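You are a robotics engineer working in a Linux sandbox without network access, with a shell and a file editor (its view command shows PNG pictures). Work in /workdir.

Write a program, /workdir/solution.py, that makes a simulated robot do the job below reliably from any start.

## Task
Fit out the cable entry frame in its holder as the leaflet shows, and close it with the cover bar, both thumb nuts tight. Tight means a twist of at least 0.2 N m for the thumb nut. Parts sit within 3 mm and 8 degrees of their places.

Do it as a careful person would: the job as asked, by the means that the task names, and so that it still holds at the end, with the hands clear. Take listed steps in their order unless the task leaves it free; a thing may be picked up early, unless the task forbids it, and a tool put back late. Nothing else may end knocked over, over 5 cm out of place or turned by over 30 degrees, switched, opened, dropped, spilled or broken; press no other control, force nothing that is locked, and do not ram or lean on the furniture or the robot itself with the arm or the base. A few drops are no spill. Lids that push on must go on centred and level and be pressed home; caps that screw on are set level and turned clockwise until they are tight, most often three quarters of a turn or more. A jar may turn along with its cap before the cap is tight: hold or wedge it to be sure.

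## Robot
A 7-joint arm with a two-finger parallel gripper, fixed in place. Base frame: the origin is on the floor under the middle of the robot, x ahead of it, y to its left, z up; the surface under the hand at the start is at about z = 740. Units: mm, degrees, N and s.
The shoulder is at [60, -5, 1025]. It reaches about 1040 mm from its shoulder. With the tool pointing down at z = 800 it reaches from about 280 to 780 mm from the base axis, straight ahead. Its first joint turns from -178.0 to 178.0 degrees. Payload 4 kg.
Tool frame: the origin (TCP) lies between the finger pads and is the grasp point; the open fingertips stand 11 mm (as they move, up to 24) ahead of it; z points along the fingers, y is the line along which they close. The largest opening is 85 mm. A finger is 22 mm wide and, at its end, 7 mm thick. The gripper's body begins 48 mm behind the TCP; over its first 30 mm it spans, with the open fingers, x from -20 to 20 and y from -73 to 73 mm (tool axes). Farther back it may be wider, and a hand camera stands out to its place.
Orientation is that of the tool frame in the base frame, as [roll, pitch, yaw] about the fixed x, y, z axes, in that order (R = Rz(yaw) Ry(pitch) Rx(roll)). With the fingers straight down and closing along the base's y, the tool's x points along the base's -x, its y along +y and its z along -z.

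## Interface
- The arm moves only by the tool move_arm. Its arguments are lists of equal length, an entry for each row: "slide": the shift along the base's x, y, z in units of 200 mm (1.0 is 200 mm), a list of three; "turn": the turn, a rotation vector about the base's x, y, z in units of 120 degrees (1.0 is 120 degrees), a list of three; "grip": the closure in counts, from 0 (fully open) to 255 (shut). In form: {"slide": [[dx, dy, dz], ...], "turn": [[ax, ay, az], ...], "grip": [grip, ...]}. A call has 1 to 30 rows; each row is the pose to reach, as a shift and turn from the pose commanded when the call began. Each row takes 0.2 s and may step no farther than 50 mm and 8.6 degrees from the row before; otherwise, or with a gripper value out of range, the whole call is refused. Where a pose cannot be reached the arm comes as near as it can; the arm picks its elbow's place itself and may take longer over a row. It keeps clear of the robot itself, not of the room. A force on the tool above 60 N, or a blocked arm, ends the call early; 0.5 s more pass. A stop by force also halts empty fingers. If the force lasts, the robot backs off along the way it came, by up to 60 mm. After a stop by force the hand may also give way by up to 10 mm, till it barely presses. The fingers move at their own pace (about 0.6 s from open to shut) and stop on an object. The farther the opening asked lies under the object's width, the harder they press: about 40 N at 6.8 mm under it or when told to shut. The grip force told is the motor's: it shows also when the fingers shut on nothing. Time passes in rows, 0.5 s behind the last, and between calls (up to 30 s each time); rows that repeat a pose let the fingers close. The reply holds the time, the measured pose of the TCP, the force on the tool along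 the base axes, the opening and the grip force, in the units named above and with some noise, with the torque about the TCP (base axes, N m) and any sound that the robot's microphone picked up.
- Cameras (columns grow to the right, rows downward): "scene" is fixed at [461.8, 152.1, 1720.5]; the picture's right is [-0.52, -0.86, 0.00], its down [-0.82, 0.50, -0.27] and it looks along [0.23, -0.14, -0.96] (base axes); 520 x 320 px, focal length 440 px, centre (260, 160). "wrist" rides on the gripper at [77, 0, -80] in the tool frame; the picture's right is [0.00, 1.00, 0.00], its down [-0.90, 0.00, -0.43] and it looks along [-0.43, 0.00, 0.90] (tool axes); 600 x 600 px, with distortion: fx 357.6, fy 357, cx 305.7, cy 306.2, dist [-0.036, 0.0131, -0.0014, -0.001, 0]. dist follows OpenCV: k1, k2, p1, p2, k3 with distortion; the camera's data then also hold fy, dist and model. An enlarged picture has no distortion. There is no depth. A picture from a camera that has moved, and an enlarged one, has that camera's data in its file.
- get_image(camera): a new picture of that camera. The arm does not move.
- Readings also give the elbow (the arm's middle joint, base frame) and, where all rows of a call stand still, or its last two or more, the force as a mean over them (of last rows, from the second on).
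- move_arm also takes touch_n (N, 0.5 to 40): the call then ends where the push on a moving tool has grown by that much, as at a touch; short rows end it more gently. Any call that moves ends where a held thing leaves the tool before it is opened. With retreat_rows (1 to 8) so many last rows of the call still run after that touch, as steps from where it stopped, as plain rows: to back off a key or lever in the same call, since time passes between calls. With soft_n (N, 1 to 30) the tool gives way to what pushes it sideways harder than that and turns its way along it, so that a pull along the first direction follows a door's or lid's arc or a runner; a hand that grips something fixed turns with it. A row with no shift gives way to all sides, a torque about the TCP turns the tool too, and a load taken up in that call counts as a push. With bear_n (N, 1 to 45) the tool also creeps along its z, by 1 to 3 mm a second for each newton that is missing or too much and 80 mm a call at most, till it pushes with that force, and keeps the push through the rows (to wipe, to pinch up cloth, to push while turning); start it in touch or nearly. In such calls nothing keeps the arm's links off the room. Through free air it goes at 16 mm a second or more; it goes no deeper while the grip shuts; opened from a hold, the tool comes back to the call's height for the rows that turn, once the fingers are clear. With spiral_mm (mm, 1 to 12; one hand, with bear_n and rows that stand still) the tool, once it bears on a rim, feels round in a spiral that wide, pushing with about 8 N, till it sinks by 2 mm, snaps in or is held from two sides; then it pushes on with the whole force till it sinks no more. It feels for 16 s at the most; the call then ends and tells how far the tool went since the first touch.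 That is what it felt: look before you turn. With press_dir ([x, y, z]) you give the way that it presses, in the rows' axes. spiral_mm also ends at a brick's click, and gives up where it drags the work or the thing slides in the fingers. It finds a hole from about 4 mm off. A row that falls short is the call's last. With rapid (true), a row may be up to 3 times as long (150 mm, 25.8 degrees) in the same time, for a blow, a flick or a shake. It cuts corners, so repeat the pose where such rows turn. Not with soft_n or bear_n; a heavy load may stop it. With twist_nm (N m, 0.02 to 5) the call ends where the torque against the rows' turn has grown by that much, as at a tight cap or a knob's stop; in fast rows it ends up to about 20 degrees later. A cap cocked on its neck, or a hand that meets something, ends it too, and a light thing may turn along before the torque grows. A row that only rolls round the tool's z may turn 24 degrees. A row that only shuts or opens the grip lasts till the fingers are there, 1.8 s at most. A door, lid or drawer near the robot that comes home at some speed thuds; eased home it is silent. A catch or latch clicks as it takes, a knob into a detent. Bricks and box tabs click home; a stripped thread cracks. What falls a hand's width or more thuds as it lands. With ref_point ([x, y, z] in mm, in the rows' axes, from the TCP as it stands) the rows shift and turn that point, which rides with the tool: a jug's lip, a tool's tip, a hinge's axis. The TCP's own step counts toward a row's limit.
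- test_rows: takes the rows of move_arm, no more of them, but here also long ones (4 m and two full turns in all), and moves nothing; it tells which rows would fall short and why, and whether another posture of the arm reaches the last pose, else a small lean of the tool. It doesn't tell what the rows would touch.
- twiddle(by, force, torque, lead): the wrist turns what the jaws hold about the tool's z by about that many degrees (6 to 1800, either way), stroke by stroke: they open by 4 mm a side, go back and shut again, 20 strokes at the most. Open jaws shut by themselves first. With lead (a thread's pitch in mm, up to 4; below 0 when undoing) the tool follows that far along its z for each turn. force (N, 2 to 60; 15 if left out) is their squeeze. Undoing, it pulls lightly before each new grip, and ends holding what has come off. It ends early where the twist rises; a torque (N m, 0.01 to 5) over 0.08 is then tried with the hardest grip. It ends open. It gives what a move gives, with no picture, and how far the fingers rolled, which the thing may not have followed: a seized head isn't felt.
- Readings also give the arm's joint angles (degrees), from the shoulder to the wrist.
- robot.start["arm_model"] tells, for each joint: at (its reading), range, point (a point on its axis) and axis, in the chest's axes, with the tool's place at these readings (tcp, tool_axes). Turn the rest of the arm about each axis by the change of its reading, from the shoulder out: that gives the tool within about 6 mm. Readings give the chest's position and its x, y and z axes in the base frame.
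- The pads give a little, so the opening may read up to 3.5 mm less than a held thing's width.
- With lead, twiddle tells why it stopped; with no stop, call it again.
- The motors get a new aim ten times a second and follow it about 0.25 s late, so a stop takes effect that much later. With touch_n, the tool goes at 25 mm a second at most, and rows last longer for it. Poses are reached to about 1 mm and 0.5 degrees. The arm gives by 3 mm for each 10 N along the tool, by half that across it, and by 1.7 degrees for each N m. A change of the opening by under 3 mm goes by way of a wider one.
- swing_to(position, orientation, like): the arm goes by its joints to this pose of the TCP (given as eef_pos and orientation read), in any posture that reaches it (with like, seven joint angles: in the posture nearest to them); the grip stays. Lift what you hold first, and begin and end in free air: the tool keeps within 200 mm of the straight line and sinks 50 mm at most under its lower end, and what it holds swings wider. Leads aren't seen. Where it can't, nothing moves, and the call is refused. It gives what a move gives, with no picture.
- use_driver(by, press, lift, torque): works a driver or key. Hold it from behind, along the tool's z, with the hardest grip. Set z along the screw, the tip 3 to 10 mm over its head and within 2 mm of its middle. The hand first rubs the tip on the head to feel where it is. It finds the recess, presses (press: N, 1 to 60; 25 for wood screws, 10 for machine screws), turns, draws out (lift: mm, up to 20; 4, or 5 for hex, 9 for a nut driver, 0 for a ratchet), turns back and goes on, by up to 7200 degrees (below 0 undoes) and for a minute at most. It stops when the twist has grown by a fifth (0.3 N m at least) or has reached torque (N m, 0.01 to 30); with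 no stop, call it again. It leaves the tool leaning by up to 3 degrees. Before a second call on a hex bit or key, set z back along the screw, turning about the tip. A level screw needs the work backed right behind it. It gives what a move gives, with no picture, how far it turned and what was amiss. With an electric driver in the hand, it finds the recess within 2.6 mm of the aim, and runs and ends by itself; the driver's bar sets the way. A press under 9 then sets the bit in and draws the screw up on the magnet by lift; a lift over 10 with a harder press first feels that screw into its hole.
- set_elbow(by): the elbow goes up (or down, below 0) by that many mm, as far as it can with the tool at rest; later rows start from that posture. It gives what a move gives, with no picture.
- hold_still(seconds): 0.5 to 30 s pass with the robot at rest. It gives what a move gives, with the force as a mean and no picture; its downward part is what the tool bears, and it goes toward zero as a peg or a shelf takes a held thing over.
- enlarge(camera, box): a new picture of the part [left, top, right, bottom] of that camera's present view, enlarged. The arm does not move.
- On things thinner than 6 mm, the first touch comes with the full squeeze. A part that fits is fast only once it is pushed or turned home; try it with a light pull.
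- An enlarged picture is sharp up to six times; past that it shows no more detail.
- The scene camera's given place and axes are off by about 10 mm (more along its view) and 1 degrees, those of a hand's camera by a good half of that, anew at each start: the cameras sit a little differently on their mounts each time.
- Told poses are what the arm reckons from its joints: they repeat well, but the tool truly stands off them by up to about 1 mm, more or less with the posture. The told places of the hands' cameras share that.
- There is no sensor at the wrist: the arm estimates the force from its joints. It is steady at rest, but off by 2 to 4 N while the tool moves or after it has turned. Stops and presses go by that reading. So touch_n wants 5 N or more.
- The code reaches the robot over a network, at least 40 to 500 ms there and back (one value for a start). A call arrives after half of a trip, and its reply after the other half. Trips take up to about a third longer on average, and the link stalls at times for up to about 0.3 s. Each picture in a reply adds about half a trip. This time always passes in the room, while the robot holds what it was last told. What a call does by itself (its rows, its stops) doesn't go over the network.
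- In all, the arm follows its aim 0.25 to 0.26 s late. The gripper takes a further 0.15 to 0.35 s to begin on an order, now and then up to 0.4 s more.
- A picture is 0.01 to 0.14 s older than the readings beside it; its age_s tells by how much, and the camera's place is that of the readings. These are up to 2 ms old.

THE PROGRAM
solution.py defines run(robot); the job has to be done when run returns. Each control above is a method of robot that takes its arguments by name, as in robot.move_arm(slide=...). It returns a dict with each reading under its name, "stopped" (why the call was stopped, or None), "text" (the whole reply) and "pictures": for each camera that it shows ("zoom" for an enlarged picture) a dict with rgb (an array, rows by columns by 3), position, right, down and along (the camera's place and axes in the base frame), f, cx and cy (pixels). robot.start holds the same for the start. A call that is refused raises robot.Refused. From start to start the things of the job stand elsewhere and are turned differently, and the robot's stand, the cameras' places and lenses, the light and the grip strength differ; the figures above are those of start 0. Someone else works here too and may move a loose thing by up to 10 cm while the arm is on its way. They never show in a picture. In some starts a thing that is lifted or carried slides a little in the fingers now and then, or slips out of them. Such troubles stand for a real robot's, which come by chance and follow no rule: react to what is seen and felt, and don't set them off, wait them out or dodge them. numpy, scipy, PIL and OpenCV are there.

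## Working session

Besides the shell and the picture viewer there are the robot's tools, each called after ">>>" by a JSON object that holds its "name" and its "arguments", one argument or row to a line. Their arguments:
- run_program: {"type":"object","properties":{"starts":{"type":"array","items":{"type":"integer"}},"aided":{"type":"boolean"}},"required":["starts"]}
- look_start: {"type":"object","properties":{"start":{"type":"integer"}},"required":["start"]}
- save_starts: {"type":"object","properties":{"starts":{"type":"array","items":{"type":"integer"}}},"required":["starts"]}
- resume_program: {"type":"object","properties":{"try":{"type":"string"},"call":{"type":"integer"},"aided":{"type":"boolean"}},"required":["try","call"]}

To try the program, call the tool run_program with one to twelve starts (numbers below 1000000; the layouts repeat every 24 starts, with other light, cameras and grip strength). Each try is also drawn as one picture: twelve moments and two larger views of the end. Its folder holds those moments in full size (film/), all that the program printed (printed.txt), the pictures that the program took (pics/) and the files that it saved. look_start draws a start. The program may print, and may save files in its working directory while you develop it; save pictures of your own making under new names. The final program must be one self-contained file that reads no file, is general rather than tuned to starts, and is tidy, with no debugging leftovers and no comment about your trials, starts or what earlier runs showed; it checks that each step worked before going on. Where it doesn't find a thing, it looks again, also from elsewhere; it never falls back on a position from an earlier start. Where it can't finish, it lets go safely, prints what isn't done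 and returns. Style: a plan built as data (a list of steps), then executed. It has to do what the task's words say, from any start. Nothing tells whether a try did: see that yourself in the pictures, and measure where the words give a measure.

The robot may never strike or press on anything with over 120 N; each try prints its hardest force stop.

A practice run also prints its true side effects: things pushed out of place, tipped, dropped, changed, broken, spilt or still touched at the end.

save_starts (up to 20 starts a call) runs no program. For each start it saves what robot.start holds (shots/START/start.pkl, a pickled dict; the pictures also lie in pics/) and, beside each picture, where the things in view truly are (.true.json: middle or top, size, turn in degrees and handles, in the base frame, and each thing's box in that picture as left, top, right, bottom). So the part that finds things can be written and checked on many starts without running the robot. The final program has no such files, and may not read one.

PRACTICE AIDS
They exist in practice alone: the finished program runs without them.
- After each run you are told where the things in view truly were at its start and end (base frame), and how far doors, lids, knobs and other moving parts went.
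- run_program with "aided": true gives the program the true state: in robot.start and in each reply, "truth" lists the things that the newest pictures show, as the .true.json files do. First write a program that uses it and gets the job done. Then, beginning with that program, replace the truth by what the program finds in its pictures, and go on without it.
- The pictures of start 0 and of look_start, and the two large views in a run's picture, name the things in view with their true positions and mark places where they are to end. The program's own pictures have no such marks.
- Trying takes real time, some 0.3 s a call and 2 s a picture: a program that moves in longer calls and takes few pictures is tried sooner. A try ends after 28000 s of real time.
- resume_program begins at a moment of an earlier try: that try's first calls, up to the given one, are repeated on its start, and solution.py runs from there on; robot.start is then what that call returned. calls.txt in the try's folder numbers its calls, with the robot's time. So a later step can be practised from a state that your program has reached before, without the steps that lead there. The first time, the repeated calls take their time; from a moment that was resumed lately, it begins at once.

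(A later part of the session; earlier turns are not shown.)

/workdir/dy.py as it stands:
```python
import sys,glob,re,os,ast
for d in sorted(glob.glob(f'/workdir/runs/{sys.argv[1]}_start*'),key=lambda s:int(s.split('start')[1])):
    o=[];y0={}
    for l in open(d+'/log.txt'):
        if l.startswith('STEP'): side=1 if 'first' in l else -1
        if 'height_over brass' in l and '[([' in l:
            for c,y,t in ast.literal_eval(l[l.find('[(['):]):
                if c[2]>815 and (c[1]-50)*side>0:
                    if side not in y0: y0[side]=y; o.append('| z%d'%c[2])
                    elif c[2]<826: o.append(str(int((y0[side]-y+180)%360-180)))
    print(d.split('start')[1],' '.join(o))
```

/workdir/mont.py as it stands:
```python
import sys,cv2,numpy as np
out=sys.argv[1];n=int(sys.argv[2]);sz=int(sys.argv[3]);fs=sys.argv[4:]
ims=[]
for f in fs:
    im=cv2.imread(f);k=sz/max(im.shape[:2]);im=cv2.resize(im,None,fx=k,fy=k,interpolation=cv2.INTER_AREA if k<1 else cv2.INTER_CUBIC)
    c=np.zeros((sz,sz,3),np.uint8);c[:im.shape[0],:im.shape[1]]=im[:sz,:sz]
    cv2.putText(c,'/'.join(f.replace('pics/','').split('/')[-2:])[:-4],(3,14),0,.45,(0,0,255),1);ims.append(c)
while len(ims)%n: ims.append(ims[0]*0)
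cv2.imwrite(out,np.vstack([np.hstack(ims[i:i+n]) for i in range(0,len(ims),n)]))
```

>>> {"name": "run_program", "arguments": {
  "starts": [17,18,19,20,21,22],
  "aided": true
}}

```text
start 17: the program ran to its end; ended at 1463 s after 505 calls; force stops 0; side effects: none; picture: runs/022_start17/film.png
truly, at the start (base frame, mm): large grey grommet middle [525.0, 157.0, 761.0], turned -73.0 degrees; large blue grommet middle [572.0, -48.0, 761.0], turned -62.0 degrees; small green grommet middle [576.0, 302.0, 750.0], turned -71.0 degrees; small red grommet middle [607.0, -143.0, 750.0], turned -113.0 degrees; cover bar middle [711.0, 280.0, 761.0], turned -111.0 degrees; thumb nut middle [752.0, -113.0, 755.0], turned -107.0 degrees; thumb nut middle [736.0, -167.0, 755.0], turned -107.0 degrees
truly, at the end (base frame, mm): large grey grommet middle [690.0, 89.0, 785.0], turned -90.0 degrees; large blue grommet middle [690.0, 19.0, 785.0], turned 90.0 degrees; small green grommet middle [690.0, 54.0, 774.0], turned -90.0 degrees; small red grommet middle [690.0, 54.0, 795.0], turned -90.0 degrees; cover bar middle [690.0, 50.0, 811.0], turned -90.0 degrees; thumb nut middle [690.0, 116.0, 824.0], turned -130.0 degrees; thumb nut middle [690.0, -16.0, 824.0], turned -106.0 degrees; entry frame middle [690.0, 50.0, 790.0], turned -90.0 degrees; nut board middle [744.0, -140.0, 748.0], turned -107.0 degrees; leaflet middle [946.0, 49.0, 873.0], turned -82.0 degrees; bar rest middle [712.0, 280.0, 748.0], turned -111.0 degrees
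fit the green grommet: the small green grommet is not in the fingers
fit the green grommet: the small green grommet is no longer where it was
fit the red grommet: the small red grommet is not in the fingers
fit the blue grommet: the large blue grommet is not in the fingers
fit the blue grommet: the large blue grommet is no longer where it was
fit the blue grommet: the large blue grommet needs another grasp
fit the cover bar: the cover bar is not in the fingers
put on the first thumb nut: the thumb nut is not in the fingers
put on the second thumb nut: the thumb nut is not in the fingers
The frame is fitted out and closed, and both thumb nuts are tight.

start 18: the program ran to its end; ended at 1159 s after 373 calls; force stops 0; side effects: none; picture: runs/022_start18/film.png
truly, at the start (base frame, mm): large grey grommet middle [512.0, 184.0, 761.0], turned -121.0 degrees; large blue grommet middle [592.0, -88.0, 761.0], turned -79.0 degrees; small green grommet middle [637.0, 305.0, 750.0], turned -72.0 degrees; small red grommet middle [628.0, -176.0, 750.0], turned -114.0 degrees; cover bar middle [738.0, 304.0, 761.0], turned -54.0 degrees; thumb nut middle [715.0, -179.0, 755.0], turned -99.0 degrees; thumb nut middle [707.0, -234.0, 755.0], turned -99.0 degrees; entry frame middle [690.0, 50.0, 790.0], turned -90.0 degrees
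truly, at the end (base frame, mm): large grey grommet middle [690.0, 89.0, 785.0], turned 90.0 degrees; large blue grommet middle [690.0, 19.0, 785.0], turned -90.0 degrees; small green grommet middle [690.0, 53.0, 774.0], turned -91.0 degrees; small red grommet middle [690.0, 53.0, 795.0], turned -90.0 degrees; cover bar middle [690.0, 49.0, 811.0], turned 90.0 degrees; thumb nut middle [690.0, 116.0, 824.0], turned -144.0 degrees; thumb nut middle [690.0, -16.0, 824.0], turned -137.0 degrees; entry frame middle [690.0, 50.0, 790.0], turned -90.0 degrees; nut board middle [711.0, -207.0, 748.0], turned -99.0 degrees; bar rest middle [738.0, 304.0, 748.0], turned -54.0 degrees; leaflet middle [1004.0, -37.0, 873.0], turned -104.0 degrees
fit the grey grommet: the large grey grommet is not in the fingers
fit the grey grommet: the large grey grommet needs another grasp
fit the red grommet: the small red grommet is not in the fingers
fit the red grommet: the small red grommet needs another grasp
fit the red grommet: the small red grommet needs another grasp
fit the cover bar: the cover bar is not in the fingers
fit the cover bar: the fingers met something on their way to the cover bar
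put on the first thumb nut: the thumb nut is not in the fingers
put on the second thumb nut: the thumb nut is not in the fingers
The frame is fitted out and closed, and both thumb nuts are tight.

start 19: the program ran to its end; ended at 1442 s after 481 calls; force stops 0; side effects: none; picture: runs/022_start19/film.png
truly, at the start (base frame, mm): large grey grommet middle [582.0, 155.0, 761.0], turned -80.0 degrees; large blue grommet middle [616.0, -119.0, 761.0], turned -90.0 degrees; small green grommet middle [573.0, 238.0, 750.0], turned -72.0 degrees; small red grommet middle [531.0, -104.0, 750.0], turned -57.0 degrees; cover bar middle [799.0, 301.0, 761.0], turned -85.0 degrees; thumb nut middle [746.0, -168.0, 755.0], turned -99.0 degrees; thumb nut middle [737.0, -224.0, 755.0], turned -99.0 degrees; nut board middle [741.0, -196.0, 748.0], turned -99.0 degrees; entry frame middle [690.0, 50.0, 790.0], turned -90.0 degrees
truly, at the end (base frame, mm): large grey grommet middle [690.0, 89.0, 785.0], turned 90.0 degrees; large blue grommet middle [690.0, 19.0, 785.0], turned -90.0 degrees; small green grommet middle [690.0, 54.0, 774.0], turned -90.0 degrees; small red grommet middle [690.0, 54.0, 795.0], turned 89.0 degrees; cover bar middle [690.0, 50.0, 811.0], turned 90.0 degrees; thumb nut middle [690.0, 116.0, 824.0], turned -134.0 degrees; thumb nut middle [690.0, -16.0, 824.0], turned -8.0 degrees; entry frame middle [690.0, 50.0, 790.0], turned -90.0 degrees; nut board middle [741.0, -196.0, 748.0], turned -99.0 degrees; bar rest middle [799.0, 301.0, 748.0], turned -84.0 degrees; leaflet middle [1028.0, -41.0, 873.0], turned -88.0 degrees
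fit the grey grommet: the large grey grommet is not in the fingers
fit the grey grommet: the large grey grommet needs another grasp
fit the red grommet: the small red grommet is not in the fingers
fit the red grommet: the small red grommet needs another grasp
fit the red grommet: the small red grommet is not in the fingers
fit the blue grommet: the large blue grommet is not in the fingers
fit the cover bar: the cover bar is not in the fingers
fit the cover bar: the fingers met something on their way to the cover bar
fit the cover bar: the fingers met something on their way to the cover bar
fit the cover bar: the cover bar needs another grasp
put on the first thumb nut: the thumb nut is not in the fingers
put on the first thumb nut: the thumb nut needs another grasp
put on the first thumb nut: the thumb nut is not in the fingers
put on the second thumb nut: the thumb nut needs another grasp
The frame is fitted out and closed, and both thumb nuts are tight.

start 20: the program ran to its end; ended at 1037 s after 313 calls; force stops 0; side effects: none; picture: runs/022_start20/film.png
truly, at the start (base frame, mm): large grey grommet middle [636.0, 230.0, 761.0], turned -92.0 degrees; large blue grommet middle [546.0, 5.0, 761.0], turned -123.0 degrees; small green grommet middle [588.0, 213.0, 750.0], turned -120.0 degrees; small red grommet middle [610.0, -227.0, 750.0], turned -62.0 degrees; cover bar middle [720.0, 236.0, 761.0], turned -85.0 degrees; thumb nut middle [754.0, -121.0, 755.0], turned -109.0 degrees; thumb nut middle [736.0, -174.0, 755.0], turned -109.0 degrees
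truly, at the end (base frame, mm): large grey grommet middle [690.0, 89.0, 785.0], turned -90.0 degrees; large blue grommet middle [690.0, 19.0, 785.0], turned -90.0 degrees; small green grommet middle [690.0, 54.0, 774.0], turned -90.0 degrees; small red grommet middle [690.0, 54.0, 795.0], turned -90.0 degrees; cover bar middle [690.0, 51.0, 811.0], turned -90.0 degrees; thumb nut middle [690.0, 116.0, 824.0], turned -131.0 degrees; thumb nut middle [690.0, -16.0, 824.0], turned -147.0 degrees; entry frame middle [690.0, 50.0, 790.0], turned -90.0 degrees; nut board middle [745.0, -147.0, 748.0], turned -109.0 degrees; bar rest middle [720.0, 236.0, 748.0], turned -85.0 degrees; leaflet middle [946.0, -21.0, 873.0], turned -99.0 degrees
fit the red grommet: the small red grommet is not in the fingers
fit the red grommet: the small red grommet needs another grasp
fit the cover bar: the cover bar is not in the fingers
put on the first thumb nut: the thumb nut is not in the fingers
The frame is fitted out and closed, and both thumb nuts are tight.

start 21: the program ran to its end; ended at 945 s after 284 calls; force stops 0; side effects: none; picture: runs/022_start21/film.png
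truly, at the start (base frame, mm): large grey grommet middle [529.0, 145.0, 761.0], turned -62.0 degrees; large blue grommet middle [522.0, -74.0, 761.0], turned -66.0 degrees; small green grommet middle [657.0, 337.0, 750.0], turned -58.0 degrees; small red grommet middle [664.0, -172.0, 750.0], turned -92.0 degrees; cover bar middle [763.0, 234.0, 761.0], turned -94.0 degrees; thumb nut middle [759.0, -110.0, 755.0], turned -114.0 degrees; thumb nut middle [736.0, -161.0, 755.0], turned -114.0 degrees; bar rest middle [763.0, 234.0, 748.0], turned -94.0 degrees; entry frame middle [690.0, 50.0, 790.0], turned -90.0 degrees
truly, at the end (base frame, mm): large grey grommet middle [690.0, 89.0, 785.0], turned -90.0 degrees; large blue grommet middle [690.0, 19.0, 785.0], turned -90.0 degrees; small green grommet middle [690.0, 54.0, 774.0], turned -90.0 degrees; small red grommet middle [690.0, 54.0, 795.0], turned -90.0 degrees; cover bar middle [690.0, 50.0, 811.0], turned -90.0 degrees; thumb nut middle [690.0, 116.0, 824.0], turned -144.0 degrees; thumb nut middle [690.0, -16.0, 824.0], turned -137.0 degrees; entry frame middle [690.0, 50.0, 790.0], turned -90.0 degrees; nut board middle [747.0, -136.0, 748.0], turned -114.0 degrees; bar rest middle [763.0, 234.0, 748.0], turned -94.0 degrees; leaflet middle [1023.0, -45.0, 873.0], turned -77.0 degrees
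fit the grey grommet: the large grey grommet is not in the fingers
fit the green grommet: the small green grommet is not in the fingers
fit the red grommet: the small red grommet is not in the fingers
fit the cover bar: the cover bar is not in the fingers
put on the first thumb nut: the thumb nut is not in the fingers
The frame is fitted out and closed, and both thumb nuts are tight.

start 22: the program ran to its end; ended at 749 s after 199 calls; force stops 0; side effects: none; picture: runs/022_start22/film.png
truly, at the start (base frame, mm): large grey grommet middle [567.0, 117.0, 761.0], turned -116.0 degrees; large blue grommet middle [652.0, -129.0, 761.0], turned -62.0 degrees; small green grommet middle [704.0, 230.0, 750.0], turned -115.0 degrees; small red grommet middle [589.0, -96.0, 750.0], turned -100.0 degrees; cover bar middle [809.0, 247.0, 761.0], turned -117.0 degrees; thumb nut middle [758.0, -105.0, 755.0], turned -110.0 degrees; thumb nut middle [739.0, -158.0, 755.0], turned -110.0 degrees; entry frame middle [690.0, 50.0, 790.0], turned -90.0 degrees; nut board middle [748.0, -131.0, 748.0], turned -110.0 degrees; bar rest middle [809.0, 247.0, 748.0], turned -117.0 degrees; leaflet middle [928.0, -67.0, 873.0], turned -98.0 degrees
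truly, at the end (base frame, mm): large grey grommet middle [613.0, 120.0, 750.0], turned -133.0 degrees; large blue grommet middle [652.0, -129.0, 761.0], turned -62.0 degrees; small green grommet middle [690.0, 55.0, 774.0], turned -90.0 degrees; small red grommet middle [640.0, 98.0, 756.0], turned 44.0 degrees; cover bar middle [809.0, 247.0, 761.0], turned -117.0 degrees; entry frame middle [690.0, 50.0, 790.0], turned -90.0 degrees; bar rest middle [809.0, 247.0, 748.0], turned -117.0 degrees; nut board middle [748.0, -131.0, 748.0], turned -110.0 degrees; leaflet middle [928.0, -67.0, 873.0], turned -98.0 degrees
fit the grey grommet: the large grey grommet is not in the fingers
fit the green grommet: the small green grommet is no longer where it was
fit the green grommet: the small green grommet is not in the fingers
fit the red grommet: the small red grommet is not in the fingers
fit the red grommet: the arm was stopped on its way
fit the red grommet: the fingers met something on their way to the small red grommet
fit the red grommet: the small red grommet is not in the fingers
fit the red grommet: the fingers met something on their way to the small red grommet
fit the red grommet: the arm was stopped on its way
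fit the red grommet: the arm was stopped on its way
fit the red grommet: the arm was stopped on its way
fit the red grommet: the arm was stopped on its way
fit the red grommet: the arm was stopped on its way
fit the red grommet: the arm was stopped on its way
fit the red grommet: the arm was stopped on its way
Not done: fit the red grommet; fit the blue grommet; fit the cover bar; put on the first thumb nut; tighten the first thumb nut; put on the second thumb nut; tighten the second thumb nut
```

```bash
cd /workdir; python3 dy.py 022
```

```text
17 | z824 0 0 29 1 | z824 55
18 | z830 31 | z830 31
19 | z830 25 | z830 25
20 | z830 33 | z830 33
21 | z830 30 | z830 29
22 
```

```bash
cd /workdir; awk '/STEP fit the grey/{p=1} /STEP fit the red/{p=0} p' runs/022_start22/log.txt | grep -v '  #' | cut -c1-170; awk '/STEP fit the red/{p=1} p' runs/022_start22/log.txt | grep -v 'j3/7 -\?[0-9]* -\?[0-9]*$' | grep -v 'HEIGHT\|height_over' | head -34 | cut -c1-200
```

```text
STEP fit the grey grommet cpu 7
FIT f009 p9 inspect grey sup 0.86 lik 0.86 [566.5 116.6 760.6] yaw -116.3 tilt 0.3 [([567.0, 117.0, 761.0], -116.0, 0)]
FIT f010 p10 inspect grey sup 0.94 lik 0.94 [567.  116.9 761.8] yaw -116.6 tilt 0.2 [([567.0, 117.0, 761.0], -116.0, 0)]
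FIT f011 p11 held grey sup 0.97 lik 0.97 [567.  117.3 875.9] held [ 0.  -0.1 14.1] [-0.  -0.1 -0.1] [([567.0, 117.0, 875.0], -117.0, 0)]
DROP [602.4, 109.3, 889.5]
SETBACK the large grey grommet is not in the fingers
FIT f012 p12 height_over grey sup 0.37 lik 0.18 [687.7  88.4 788. ] yaw -89.9 tilt 0.1 [([596.0, 111.0, 761.0], -116.0, 0)]
FIT f013 p13 height_over grey sup 0.83 lik 0.83 [688.4  86.6 786.7] yaw -89.9 tilt 2.2 [([596.0, 111.0, 761.0], -116.0, 0)]
HEIGHT_OVER grey 1.8
STEP fit the green grommet cpu 14
FIT f014 p15 inspect green sup 0.90 lik 0.90 [704.1 231.2 748.7] yaw -115.0 tilt 0.0 [([704.0, 230.0, 750.0], -115.0, 0)]
FIT f015 p16 inspect-NONE-wide23(level 0.00) green sup 0.01 lik 0.00 [710.8 227.1 759. ] yaw -97.8 tilt 0.0 [([729.0, 297.0, 750.0], -140.0, 0)]
SETBACK the small green grommet is no longer where it was
FIT f016 p18 inspect green sup 0.96 lik 0.96 [729.1 297.  750.7] yaw -139.7 tilt 0.1 [([729.0, 297.0, 750.0], -140.0, 0)]
FIT f017 p19 inspect green sup 0.96 lik 0.96 [729.2 296.9 751. ] yaw -140.1 tilt 0.4 [([729.0, 297.0, 750.0], -140.0, 0)]
FIT f018 p20 held green sup 0.96 lik 0.96 [729.2 297.1 871.9] held [-0.2 -0.  18.3] [-0.  -6.3 -0. ] [([730.0, 297.0, 872.0], -140.0, 0)]
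DROP [710.1, 183.6, 890.3]
SETBACK the small green grommet is not in the fingers
FIT f019 p21 height_over green sup 0.36 lik 0.00 [687.4  53.8 798.9] yaw -91.4 tilt 1.0 [([711.0, 187.0, 750.0], -121.0, 0)]
HEIGHT_OVER green None
FIT f020 p23 inspect green sup 0.95 lik 0.95 [710.4 187.2 750.4] yaw -120.6 tilt 0.1 [([711.0, 187.0, 750.0], -121.0, 0)]
FIT f021 p24 inspect green sup 0.94 lik 0.94 [710.7 187.2 750.8] yaw -121.1 tilt 0.4 [([711.0, 187.0, 750.0], -121.0, 0)]
FIT f022 p25 held green sup 0.97 lik 0.97 [711.  186.1 872.3] held [-0.7  0.  17.8] [ 0.  -0.2  0. ] [([711.0, 186.0, 873.0], -121.0, 0)]
FIT f023 p26 held green sup 0.97 lik 0.97 [690.   54.3 872.5] held [-0.7  0.  17.8] [-0.  -0.2  0. ] [([690.0, 55.0, 873.0], -90.0, 0)]
FIT f024 p27 held green sup 0.96 lik 0.96 [690.1  54.3 821.4] held [-0.7  0.  17.8] [-0.  -0.2  0. ] [([690.0, 55.0, 822.0], -90.0, 0)]
FRAME_FROM_HERE [0.02, -0.19, 0.03] -0.09
LINE_UP green (0, 0)
FIT f025 p29 height_over green sup 0.97 lik 0.97 [690.2  55.  774.6] yaw -89.6 tilt 0.2 [([690.0, 55.0, 774.0], -90.0, 0)]
HEIGHT_OVER green 0.2
STEP fit the red grommet cpu 53
FIT f026 p31 inspect red sup 0.92 lik 0.92 [589.1 -96.1 750.2] yaw -99.8 tilt 0.5 [([589.0, -96.0, 750.0], -100.0, 0)]
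FIT f027 p32 inspect red sup 0.91 lik 0.91 [589.3 -95.2 750.9] yaw -100.0 tilt 0.5 [([589.0, -96.0, 750.0], -100.0, 0)]
FIT f028 p33 held red sup 0.97 lik 0.97 [588.8 -96.4 872.7] held [-0.8  0.1 17.8] [ 0.   0.3 -0. ] [([589.0, -96.0, 873.0], -100.0, 0)]
  #96 move  t 216.9 [609.9, -65.4, 890.0] [-98.1  -0.4  -0.2] F [-1.1 -1.6 -0.6] Tz -0.23 w 32.4 j3/7 -18 78 heard: thud
DROP [609.9, -65.4, 890.1]
SETBACK the small red grommet is not in the fingers
FIT f030 p36 inspect red sup 0.81 lik 0.81 [639.2  81.7 744.7] yaw -122.8 tilt 90.3 [([636.0, 83.0, 754.0], 57.0, 26)]
FIT f031 p37 inspect-wide23(level 0.39) red sup 0.75 lik 0.75 [587.8 109.8 794.2] yaw -0.0 tilt 104.9 [([636.0, 83.0, 754.0], 57.0, 26)]
  #110 move  t 272.8 [591.5, 82.0, 889.6] [-175.5  -31.7   11.5] F [-0.2 -2.1 -2.4] Tz -0.12 w 49.9 j3/7 6 -7 out of reach, approached as far as the arm can: row 20 (row 20: joint 6 at 
SETBACK the arm was stopped on its way
FIT f033 p40 inspect red sup 0.78 lik 0.78 [631.8  86.9 749.5] yaw -122.3 tilt 1.6 [([636.0, 83.0, 754.0], 57.0, 26)]
FIT f034 p41 inspect-wide22(level 0.76) red sup 0.99 lik 0.99 [636.4  83.5 754.1] yaw -123.1 tilt 26.4 [([636.0, 83.0, 754.0], 57.0, 26)]
FIT f035 p42 inspect-wide22(level 0.44) red sup 0.93 lik 0.93 [636.2  83.7 754.5] yaw -123.3 tilt 26.3 [([636.0, 83.0, 754.0], 57.0, 26)]
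  #125 move 10 t 347.9 [628.9, 92.0, 796.6] [-123.3    0.4   26.4] F [-0.6 -0.6  2.5] Tz -0.03 w 31.6 j3/7 12 9 stopped in row 11: the force on the tool changed by as much as was asked; t
SETBACK the fingers met something on their way to the small red grommet
FIT f037 p45 inspect-wide22(level 0.73) red sup 0.73 lik 0.73 [629.8  86.2 770.9] yaw -32.7 tilt 89.2 [([636.0, 83.0, 754.0], 57.0, 29)]
FIT f038 p46 inspect-wide24(level 0.20) red sup 0.62 lik 0.62 [640.9  82.1 757.1] yaw -124.3 tilt 57.4 [([636.0, 83.0, 754.0], 57.0, 29)]
FIT f039 p47 inspect-wide24(level 0.72) red sup 0.72 lik 0.72 [629.5  86.7 761.3] yaw -28.8 tilt 89.8 [([636.0, 83.0, 754.0], 57.0, 29)]
FIT f040 p48 inspect-wide23(level 0.57) red sup 0.57 lik 0.57 [639.6  80.4 758.5] yaw -29.4 tilt 90.0 [([636.0, 83.0, 754.0], 57.0, 29)]
SETBACK the small red grommet is not in the fingers
FIT f042 p51 inspect-wide21(level 0.73) red sup 0.94 lik 0.94 [640.   99.5 756.1] yaw -138.2 tilt 25.2 [([640.0, 99.0, 756.0], 42.0, 25)]
FIT f043 p52 inspect-wide24(level 0.50) red sup 0.93 lik 0.93 [641.9 101.3 755.4] yaw -46.4 tilt 65.8 [([640.0, 99.0, 756.0], 42.0, 25)]
FIT f044 p53 inspect-wide24(level 0.53) red sup 0.87 lik 0.87 [640.   99.9 756.9] yaw -138.4 tilt 25.4 [([640.0, 99.0, 756.0], 42.0, 25)]
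  #168 move 10 t 597.0 [632.3, 111.8, 790.3] [-136.7   -3.5   24.8] F [ 0.2 -1.   1.9] Tz 0.17 w 30.4 j3/7 -8 -12 stopped in row 13: the force on the tool changed by as much as was asked; t
SETBACK the fingers met something on their way to the small red grommet
FIT f046 p56 inspect-wide21(level 0.77) red sup 1.00 lik 1.00 [639.3  98.6 755.2] yaw -136.2 tilt 24.9 [([640.0, 98.0, 756.0], 44.0, 25)]
FIT f047 p57 inspect-wide22(level 0.49) red sup 0.90 lik 0.90 [644.7  93.4 747.4] yaw -46.9 tilt 89.0 [([640.0, 98.0, 756.0], 44.0, 25)]
FIT f048 p58 inspect-wide23(level 0.46) red sup 0.85 lik 0.85 [641.9  99.8 754.8] yaw -43.2 tilt 66.3 [([640.0, 98.0, 756.0], 44.0, 25)]
FIT f049 p59 inspect-wide21(level 0.53) red sup 0.96 lik 0.96 [639.2  99.2 756.6] yaw -136.3 tilt 25.5 [([640.0, 98.0, 756.0], 44.0, 25)]
  #193 move  t 743.3 [634.0, 121.4, 889.7] [-134.3    4.6  -10.3] F [-0.8 -1.7  0.5] Tz 0.07 w 51.1 j3/7 -121 175 out of reach, approached as far as the arm can: row 1 (row 1: joint 7 at it
SETBACK the arm was stopped on its way
  #194 move  t 744.6 [633.9, 121.0, 889.9] [-134.4    4.2  -10.5] F [-0.7 -0.6  0.6] Tz 0.12 w 85.2 j3/7 -121 175 out of reach, approached as far as the arm can: row 1 (row 1: joint 7 at it
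SETBACK the arm was stopped on its way
```

```bash
cd /workdir; awk '/STEP put on the first/{p=1} p' runs/022_start17/log.txt | grep -v 'j3/7 -\?[0-9]* -\?[0-9]*$' | grep -v 'FRAME_FROM\|LINE_UP' | cut -c1-200; grep -h 'NONE\|wide' runs/022_start1[789]/log.txt runs/022_start2[01]/log.txt | cut -c1-180
```

```text
STEP put on the first thumb nut cpu 323
FIT f068 p85 inspect brass sup 1.00 lik 1.00 [ 736.8 -168.8  752.2] yaw -1.5 tilt 0.3 [([752.0, -113.0, 755.0], -107.0, 0), ([736.0, -167.0, 755.0], -107.0, 0)]
FIT f069 p86 inspect brass sup 1.00 lik 1.00 [ 735.4 -166.5  754.2] yaw -0.1 tilt 0.5 [([752.0, -113.0, 755.0], -107.0, 0), ([736.0, -167.0, 755.0], -107.0, 0)]
FIT f070 p87 held brass sup 0.95 lik 0.95 [ 735.9 -167.3  869.3] held [-0.8  0.1 19. ] [-0.  -0.8  0. ] [([752.0, -113.0, 755.0], -107.0, 0), ([736.0, -167.0, 871.0], -107.0, 0)]
DROP [695.3, 79.1, 889.4]
SETBACK the thumb nut is not in the fingers
FIT f071 p88 height_over brass sup 0.36 lik 0.00 [688.8 117.4 823.3] yaw -89.9 tilt 1.5 [([752.0, -113.0, 755.0], -107.0, 0), ([698.0, 66.0, 824.0], -101.0, 0)]
HEIGHT_OVER brass None
FIT f072 p90 inspect brass sup 1.00 lik 1.00 [ 752.7 -114.4  753.3] yaw -6.8 tilt 0.2 [([752.0, -113.0, 755.0], -107.0, 0), ([698.0, 66.0, 824.0], -101.0, 0)]
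FIT f073 p91 inspect brass sup 1.00 lik 1.00 [ 751.9 -113.   754.1] yaw -180.0 tilt 0.4 [([752.0, -113.0, 755.0], -107.0, 0), ([698.0, 66.0, 824.0], -101.0, 0)]
FIT f074 p92 held brass sup 0.95 lik 0.95 [ 751.6 -114.   870.5] held [-0.8  0.1 18.6] [-0.  -0.4  0. ] [([752.0, -114.0, 872.0], -107.0, 0), ([698.0, 66.0, 824.0], -101.0, 0)]
FIT f075 p93 held brass sup 0.94 lik 0.94 [689.3 116.4 870.4] held [-0.8  0.1 18.5] [-0.  -0.5  0. ] [([690.0, 117.0, 872.0], -107.0, 0), ([698.0, 66.0, 824.0], -101.0, 0)]
FIT f076 p94 held brass sup 0.96 lik 0.96 [689.2 116.7 843.8] held [-0.8  0.1 18.5] [-0.  -0.5  0. ] [([690.0, 117.0, 845.0], -107.0, 0), ([698.0, 66.0, 824.0], -101.0, 0)]
  #313 move 8 t 815.8 [690.2, 116.4, 847.5] [-90.    0.7   0.1] F [-0.7  0.  -0.3] Tz -0.14 w 25.2 j3/7 -18 71 stopped in row 9: the force on the tool changed by as much as was asked; th
FIT f077 p96 held brass sup 0.94 lik 0.94 [690.4 115.9 829.2] held [-0.8  0.1 18.3] [ 0.  -0.9  0. ] [([691.0, 116.0, 830.0], -107.0, 0), ([698.0, 66.0, 824.0], -101.0, 0)]
FIT f078 p97 height_over brass sup 1.00 lik 1.00 [689.2 117.1 829.9] yaw -89.9 tilt 0.9 [([690.0, 116.0, 830.0], -107.0, 0), ([698.0, 66.0, 824.0], -101.0, 0)]
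HEIGHT_OVER brass 6.7
STEP tighten the first thumb nut cpu 339
FIT f079 p98 height_over brass sup 1.00 lik 1.00 [689.5 117.  829.7] yaw -89.9 tilt 0.8 [([690.0, 116.0, 830.0], -107.0, 0), ([698.0, 66.0, 824.0], -101.0, 0)]
HEIGHT_OVER brass 6.5
  #324 twid  t 895.9 [689.2, 117.0, 848.2] [89.6  0.1 -0.1] F [-0.3 -0.3  0.3] Tz 0.02 w 38.5 j3/7 19 -91 fingers rolled: 900.0 strokes: 6
  #326 twid  t 964.6 [689.8, 115.9, 844.9] [-269.9    0.9    0.2] F [ 0.6 -0.8 -1. ] Tz -0.08 w 38.5 j3/7 19 -91 fingers rolled: 900.0 strokes: 6
  #328 twid  t 1001.4 [690.3, 115.6, 844.5] [-235.4   -0.2    0.6] F [-0.2 -0.9 -1.1] Tz 0.01 w 38.5 j3/7 11 -60 fingers rolled: 376.0 strokes: 4 stopped: the twist at the wrist rose to the torque ask
WRING 1.00 grip 24
FIT f080 p99 height_over brass sup 1.00 lik 1.00 [690.  116.6 823.5] yaw -89.9 tilt 0.7 [([690.0, 116.0, 824.0], -130.0, 0), ([697.0, 65.0, 824.0], -102.0, 0)]
HEIGHT_OVER brass 0.3
STEP put on the second thumb nut cpu 340
FIT f081 p101 inspect-wide14(level 0.55) brass sup 1.00 lik 1.00 [697.8  65.2 825.4] yaw -4.5 tilt 9.0 [([690.0, 116.0, 824.0], -130.0, 0), ([697.0, 65.0, 824.0], -102.0, 0)]
FIT f082 p102 inspect brass sup 0.99 lik 0.99 [696.3  65.7 822.7] yaw -0.3 tilt 0.2 [([690.0, 116.0, 824.0], -130.0, 0), ([697.0, 65.0, 824.0], -102.0, 0)]
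FIT f083 p103 held brass sup 0.94 lik 0.94 [695.5  65.6 871.7] held [-0.2  0.1 17.8] [-0.  -0.2  0. ] [([690.0, 116.0, 824.0], -130.0, 0), ([697.0, 65.0, 873.0], -102.0, 0)]
DROP [691.0, 4.2, 888.6]
SETBACK the thumb nut is not in the fingers
FIT f084 p104 height_over brass sup 0.41 lik 0.04 [688.4 -13.9 823.4] yaw -89.9 tilt 1.2 [([690.0, 116.0, 824.0], -130.0, 0), ([693.0, 8.0, 824.0], -51.0, 0)]
HEIGHT_OVER brass None
FIT f085 p106 inspect-wide12(level 0.61) brass sup 1.00 lik 1.00 [693.3   7.6 826.1] yaw -4.5 tilt 8.3 [([690.0, 116.0, 824.0], -130.0, 0), ([693.0, 8.0, 824.0], -51.0, 0)]
FIT f086 p107 inspect brass sup 1.00 lik 1.00 [692.5   8.5 823.6] yaw -179.9 tilt 0.5 [([690.0, 116.0, 824.0], -130.0, 0), ([693.0, 8.0, 824.0], -51.0, 0)]
FIT f087 p108 held brass sup 0.94 lik 0.94 [693.    7.8 870.1] held [-0.8  0.1 19.4] [ 0.  -0.6  0. ] [([690.0, 116.0, 824.0], -130.0, 0), ([693.0, 8.0, 872.0], -50.0, 0)]
FIT f088 p109 held brass sup 0.95 lik 0.95 [689.9 -16.1 869.3] held [-0.9  0.1 19.4] [ 0.  -0.6  0. ] [([690.0, 116.0, 824.0], -130.0, 0), ([690.0, -15.0, 871.0], -80.0, 0)]
FIT f089 p110 held brass sup 0.94 lik 0.94 [689.3 -15.3 843.7] held [-0.8  0.1 19.4] [ 0.  -0.6  0. ] [([690.0, 116.0, 824.0], -130.0, 0), ([690.0, -15.0, 845.0], -80.0, 0)]
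  #407 move 8 t 1159.6 [689.8, -15.3, 848.3] [-89.7   0.7   0.2] F [-0.4 -1.1 -1.7] Tz 0.0 w 25.2 j3/7 -20 82 stopped in row 9: the force on the tool changed by as much as was asked; th
FIT f090 p112 held brass sup 0.96 lik 0.96 [690.  -16.  829.3] held [-0.9  0.1 19. ] [ 0.  -0.8  0. ] [([691.0, 116.0, 824.0], -130.0, 0), ([690.0, -16.0, 830.0], -79.0, 0)]
FIT f091 p113 height_over brass sup 1.00 lik 1.00 [689.3 -14.8 829.9] yaw -89.9 tilt 0.8 [([690.0, 116.0, 824.0], -130.0, 0), ([690.0, -16.0, 830.0], -79.0, 0)]
HEIGHT_OVER brass 6.6
STEP tighten the second thumb nut cpu 378
FIT f092 p114 height_over brass sup 1.00 lik 1.00 [689.5 -15.1 829.4] yaw -89.9 tilt 0.7 [([690.0, 116.0, 824.0], -130.0, 0), ([690.0, -16.0, 830.0], -79.0, 0)]
HEIGHT_OVER brass 6.2
  #418 twid  t 1239.4 [688.7, -14.5, 848.2] [-270.    -0.    -0.1] F [ 1.1  0.  -0.1] Tz 0.08 w 38.5 j3/7 19 -78 fingers rolled: 900.0 strokes: 6
  #420 set_  t 1246.2 [689.9, -15.6, 847.6] [-90.   -0.    0.1] F [1.7 0.8 0.5] Tz 0.04 w 36.4 j3/7 -11 86 out of reach, approached as far as the arm can: row 1
  #421 twid  t 1309.1 [689.9, -16.0, 844.4] [-269.9    0.2    0.8] F [0.2 1.1 0.4] Tz 0.0 w 38.5 j3/7 21 -78 fingers rolled: 900.0 strokes: 6
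  #423 twid  t 1345.7 [689.1, -16.8, 844.6] [-238.8   -0.4   -0. ] F [1.2 0.9 0.6] Tz 0.09 w 38.5 j3/7 13 -50 fingers rolled: 382.0 strokes: 4 stopped: the twist at the wrist rose to the torque asked 
WRING 0.00 grip 24
WRING 1.00 grip 24
FIT f093 p115 height_over brass sup 1.00 lik 1.00 [688.9 -15.2 823.7] yaw -89.9 tilt 0.8 [([690.0, 116.0, 824.0], -130.0, 0), ([690.0, -16.0, 824.0], -106.0, 0)]
HEIGHT_OVER brass 0.5
FIT f020 p23 inspect-NONE-wide6(level 0.00) green sup 0.00 lik 0.00 [696.1  62.5 757.2] yaw -180.0 tilt 0.0 [([690.0, 51.0, 810.0], -90.0, 36)]
FIT f023 p27 inspect-wide22(level 0.75) green sup 0.90 lik 0.90 [689.5  50.9 809.6] yaw -89.8 tilt 35.3 [([690.0, 51.0, 810.0], -90.0, 36)]
FIT f024 p28 inspect-wide22(level 0.68) green sup 0.85 lik 0.85 [689.7  51.7 809.9] yaw -89.6 tilt 144.1 [([690.0, 51.0, 810.0], -90.0, 36)]
FIT f045 p55 inspect-wide58(level 0.75) blue sup 0.98 lik 0.98 [632.6  83.7 754.7] yaw -37.9 tilt 83.8 [([634.0, 83.0, 755.0], 142.0, 96)]
FIT f047 p57 inspect-wide58(level 0.73) blue sup 0.99 lik 0.99 [632.5  83.6 754.9] yaw -37.9 tilt 83.8 [([634.0, 83.0, 755.0], 142.0, 96)]
FIT f051 p62 inspect-wide57(level 0.76) blue sup 0.99 lik 0.99 [632.4  83.8 754.6] yaw -37.9 tilt 83.6 [([634.0, 83.0, 755.0], 142.0, 96)]
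FIT f081 p101 inspect-wide14(level 0.55) brass sup 1.00 lik 1.00 [697.8  65.2 825.4] yaw -4.5 tilt 9.0 [([690.0, 116.0, 824.0], -130.0, 0), ([697.0, 65.0, 824.0], -102.0, 0)]
FIT f085 p106 inspect-wide12(level 0.61) brass sup 1.00 lik 1.00 [693.3   7.6 826.1] yaw -4.5 tilt 8.3 [([690.0, 116.0, 824.0], -130.0, 0), ([693.0, 8.0, 824.0], -51.0, 0)]
FIT f046 p58 inspect-wide54(level 0.74) blue sup 0.85 lik 0.85 [ 616.4 -122.7  773.4] yaw -86.0 tilt 22.4 [([617.0, -121.0, 761.0], -87.0, 0)]
FIT f060 p77 inspect-wide145(level 0.50) black sup 1.00 lik 1.00 [821.1 298.2 757.1] yaw -114.5 tilt 8.5 [([821.0, 298.0, 757.0], -114.0, 171)]
```

```bash
cd /workdir; grep -A200 '#106 ' runs/022_start22/log.txt | grep  '  #1\(0[6-9]\|1[0-2]\|2[0-5]\|[78][0-9]\|9[0-9]\)' | sed 's/F \[.*Tz \S*//' | cut -c1-190; cd runs/022_start22; python3 ../../mont.py /tmp/m.png 4 400 f012* f013* f030* f031* f033* f035* f037* f038* f039* f044* f047* ../022_start19/f046*
```

```text
  #106 move  t 241.2 [603.7, 103.1, 821.4] [-32.8 -31.9   1.1]  w 51.1 j3/7 -12 61
  #108 move  t 266.7 [603.9, 103.1, 846.8] [-32.8 -31.9   1.1]  w 51.1 j3/7 -14 66
  #109 move  t 268.1 [604.4, 103.1, 889.6] [-32.8 -31.9   1.1]  w 51.1 j3/7 -17 74
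  #110 move  t 272.8 [591.5, 82.0, 889.6] [-175.5  -31.7   11.5]  w 49.9 j3/7 6 -7 out of reach, approached as far as the arm can: row 20 (row 20: joint 6 at 
  #111 move  t 278.0 [652.9, 79.4, 917.9] [-34.8 -20.    0. ]  w 85.2 j3/7 -21 106
  #120 move  t 317.0 [628.0, 77.8, 890.1] [-122.6    7.    -0.9]  w 49.9 j3/7 -12 49
  #121 move  t 319.0 [608.0, 102.0, 890.5] [-122.9   -0.2   26.1]  w 49.9 j3/7 8 15
  #122 move  t 320.8 [607.3, 102.1, 827.3] [-123.1    0.2   26.3]  w 49.9 j3/7 12 9
  #124 move  t 345.0 [613.2, 98.4, 813.5] [-123.1   -0.1   26.1]  w 30.0 j3/7 12 9
  #125 move 10 t 347.9 [628.9, 92.0, 796.6] [-123.3    0.4   26.4]  w 31.6 j3/7 12 9 stopped in row 11: the force on the tool changed by as much as was asked; t
  #170 move  t 600.2 [631.8, 111.6, 889.9] [-136.8   -3.5   24.9]  w 30.4 j3/7 -11 -3
  #171 move  t 604.8 [653.7, 79.1, 917.5] [-34.9 -19.9   0.4]  w 85.2 j3/7 -38 98
  #173 move  t 610.8 [584.7, 50.2, 1119.6] [-180.2   15.8    0.4]  w 85.2 j3/7 -19 -12
  #176 move  t 637.8 [631.7, 104.4, 889.6] [-46.2  -7.    1.4]  w 51.1 j3/7 -40 95
  #177 move  t 639.4 [631.4, 104.2, 831.8] [-46.2  -7.    1.4]  w 51.1 j3/7 -37 92
  #179 move  t 663.9 [631.4, 104.5, 856.8] [-46.2  -7.    1.4]  w 51.1 j3/7 -38 94
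  #180 move  t 665.3 [631.4, 104.5, 890.0] [-46.2  -7.    1.4]  w 51.1 j3/7 -39 95
  #181 move  t 671.1 [582.1, 64.0, 890.2] [-137.    58.1   31.4]  w 51.1 j3/7 -50 80
  #182 move  t 673.1 [582.4, 64.3, 797.5] [-137.    58.1   31.4]  w 51.1 j3/7 -42 87
  #184 move  t 698.0 [582.2, 64.4, 822.7] [-137.    58.1   31.4]  w 51.1 j3/7 -44 85
  #185 move  t 699.6 [582.2, 64.2, 890.1] [-137.    58.1   31.4]  w 51.1 j3/7 -50 80
  #186 move  t 706.2 [630.0, 135.8, 890.0] [ 77.9  33.2 -21.1]  w 51.1 j3/7 -48 10
  #187 move  t 708.5 [639.4, 151.0, 890.1] [ 46.8  28.  -32.5]  w 51.1 j3/7 -41 -8
  #188 move  t 710.2 [640.0, 151.4, 819.1] [ 46.8  28.  -32.5]  w 51.1 j3/7 -41 -12
  #190 move  t 733.9 [640.4, 151.2, 844.4] [ 46.8  27.9 -32.5]  w 51.1 j3/7 -41 -11
  #191 move  t 735.3 [640.1, 151.6, 890.6] [ 46.9  27.9 -32.5]  w 51.1 j3/7 -41 -7
  #192 move  t 742.2 [634.4, 121.3, 889.9] [-135.4    4.6  -10.3]  w 51.1 j3/7 -109 175
  #193 move  t 743.3 [634.0, 121.4, 889.7] [-134.3    4.6  -10.3]  w 51.1 j3/7 -121 175 out of reach, approached as far as the arm can: row 1 (row 1: joint 7 at it
  #194 move  t 744.6 [633.9, 121.0, 889.9] [-134.4    4.2  -10.5]  w 85.2 j3/7 -121 175 out of reach, approached as far as the arm can: row 1 (row 1: joint 7 at it
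  #195 move  t 745.4 [633.9, 121.0, 889.8] [-134.4    4.2  -10.5]  w 85.2 j3/7 -121 175 out of reach, approached as far as the arm can: row 1 (row 1: joint 7 at it
  #196 move  t 746.2 [633.9, 121.0, 889.8] [-134.4    4.2  -10.5]  w 85.2 j3/7 -121 175 out of reach, approached as far as the arm can: row 1 (row 1: joint 7 at it
  #197 move  t 747.0 [633.9, 121.0, 889.8] [-134.4    4.2  -10.5]  w 85.2 j3/7 -121 175 out of reach, approached as far as the arm can: row 1 (row 1: joint 7 at it
  #198 move  t 747.8 [633.9, 121.0, 889.8] [-134.4    4.2  -10.5]  w 85.2 j3/7 -121 175 out of reach, approached as far as the arm can: row 1 (row 1: joint 7 at it
  #199 move  t 748.6 [633.9, 121.0, 889.8] [-134.4    4.2  -10.5]  w 85.2 j3/7 -121 175 out of reach, approached as far as the arm can: row 1 (row 1: joint 7 at it
```

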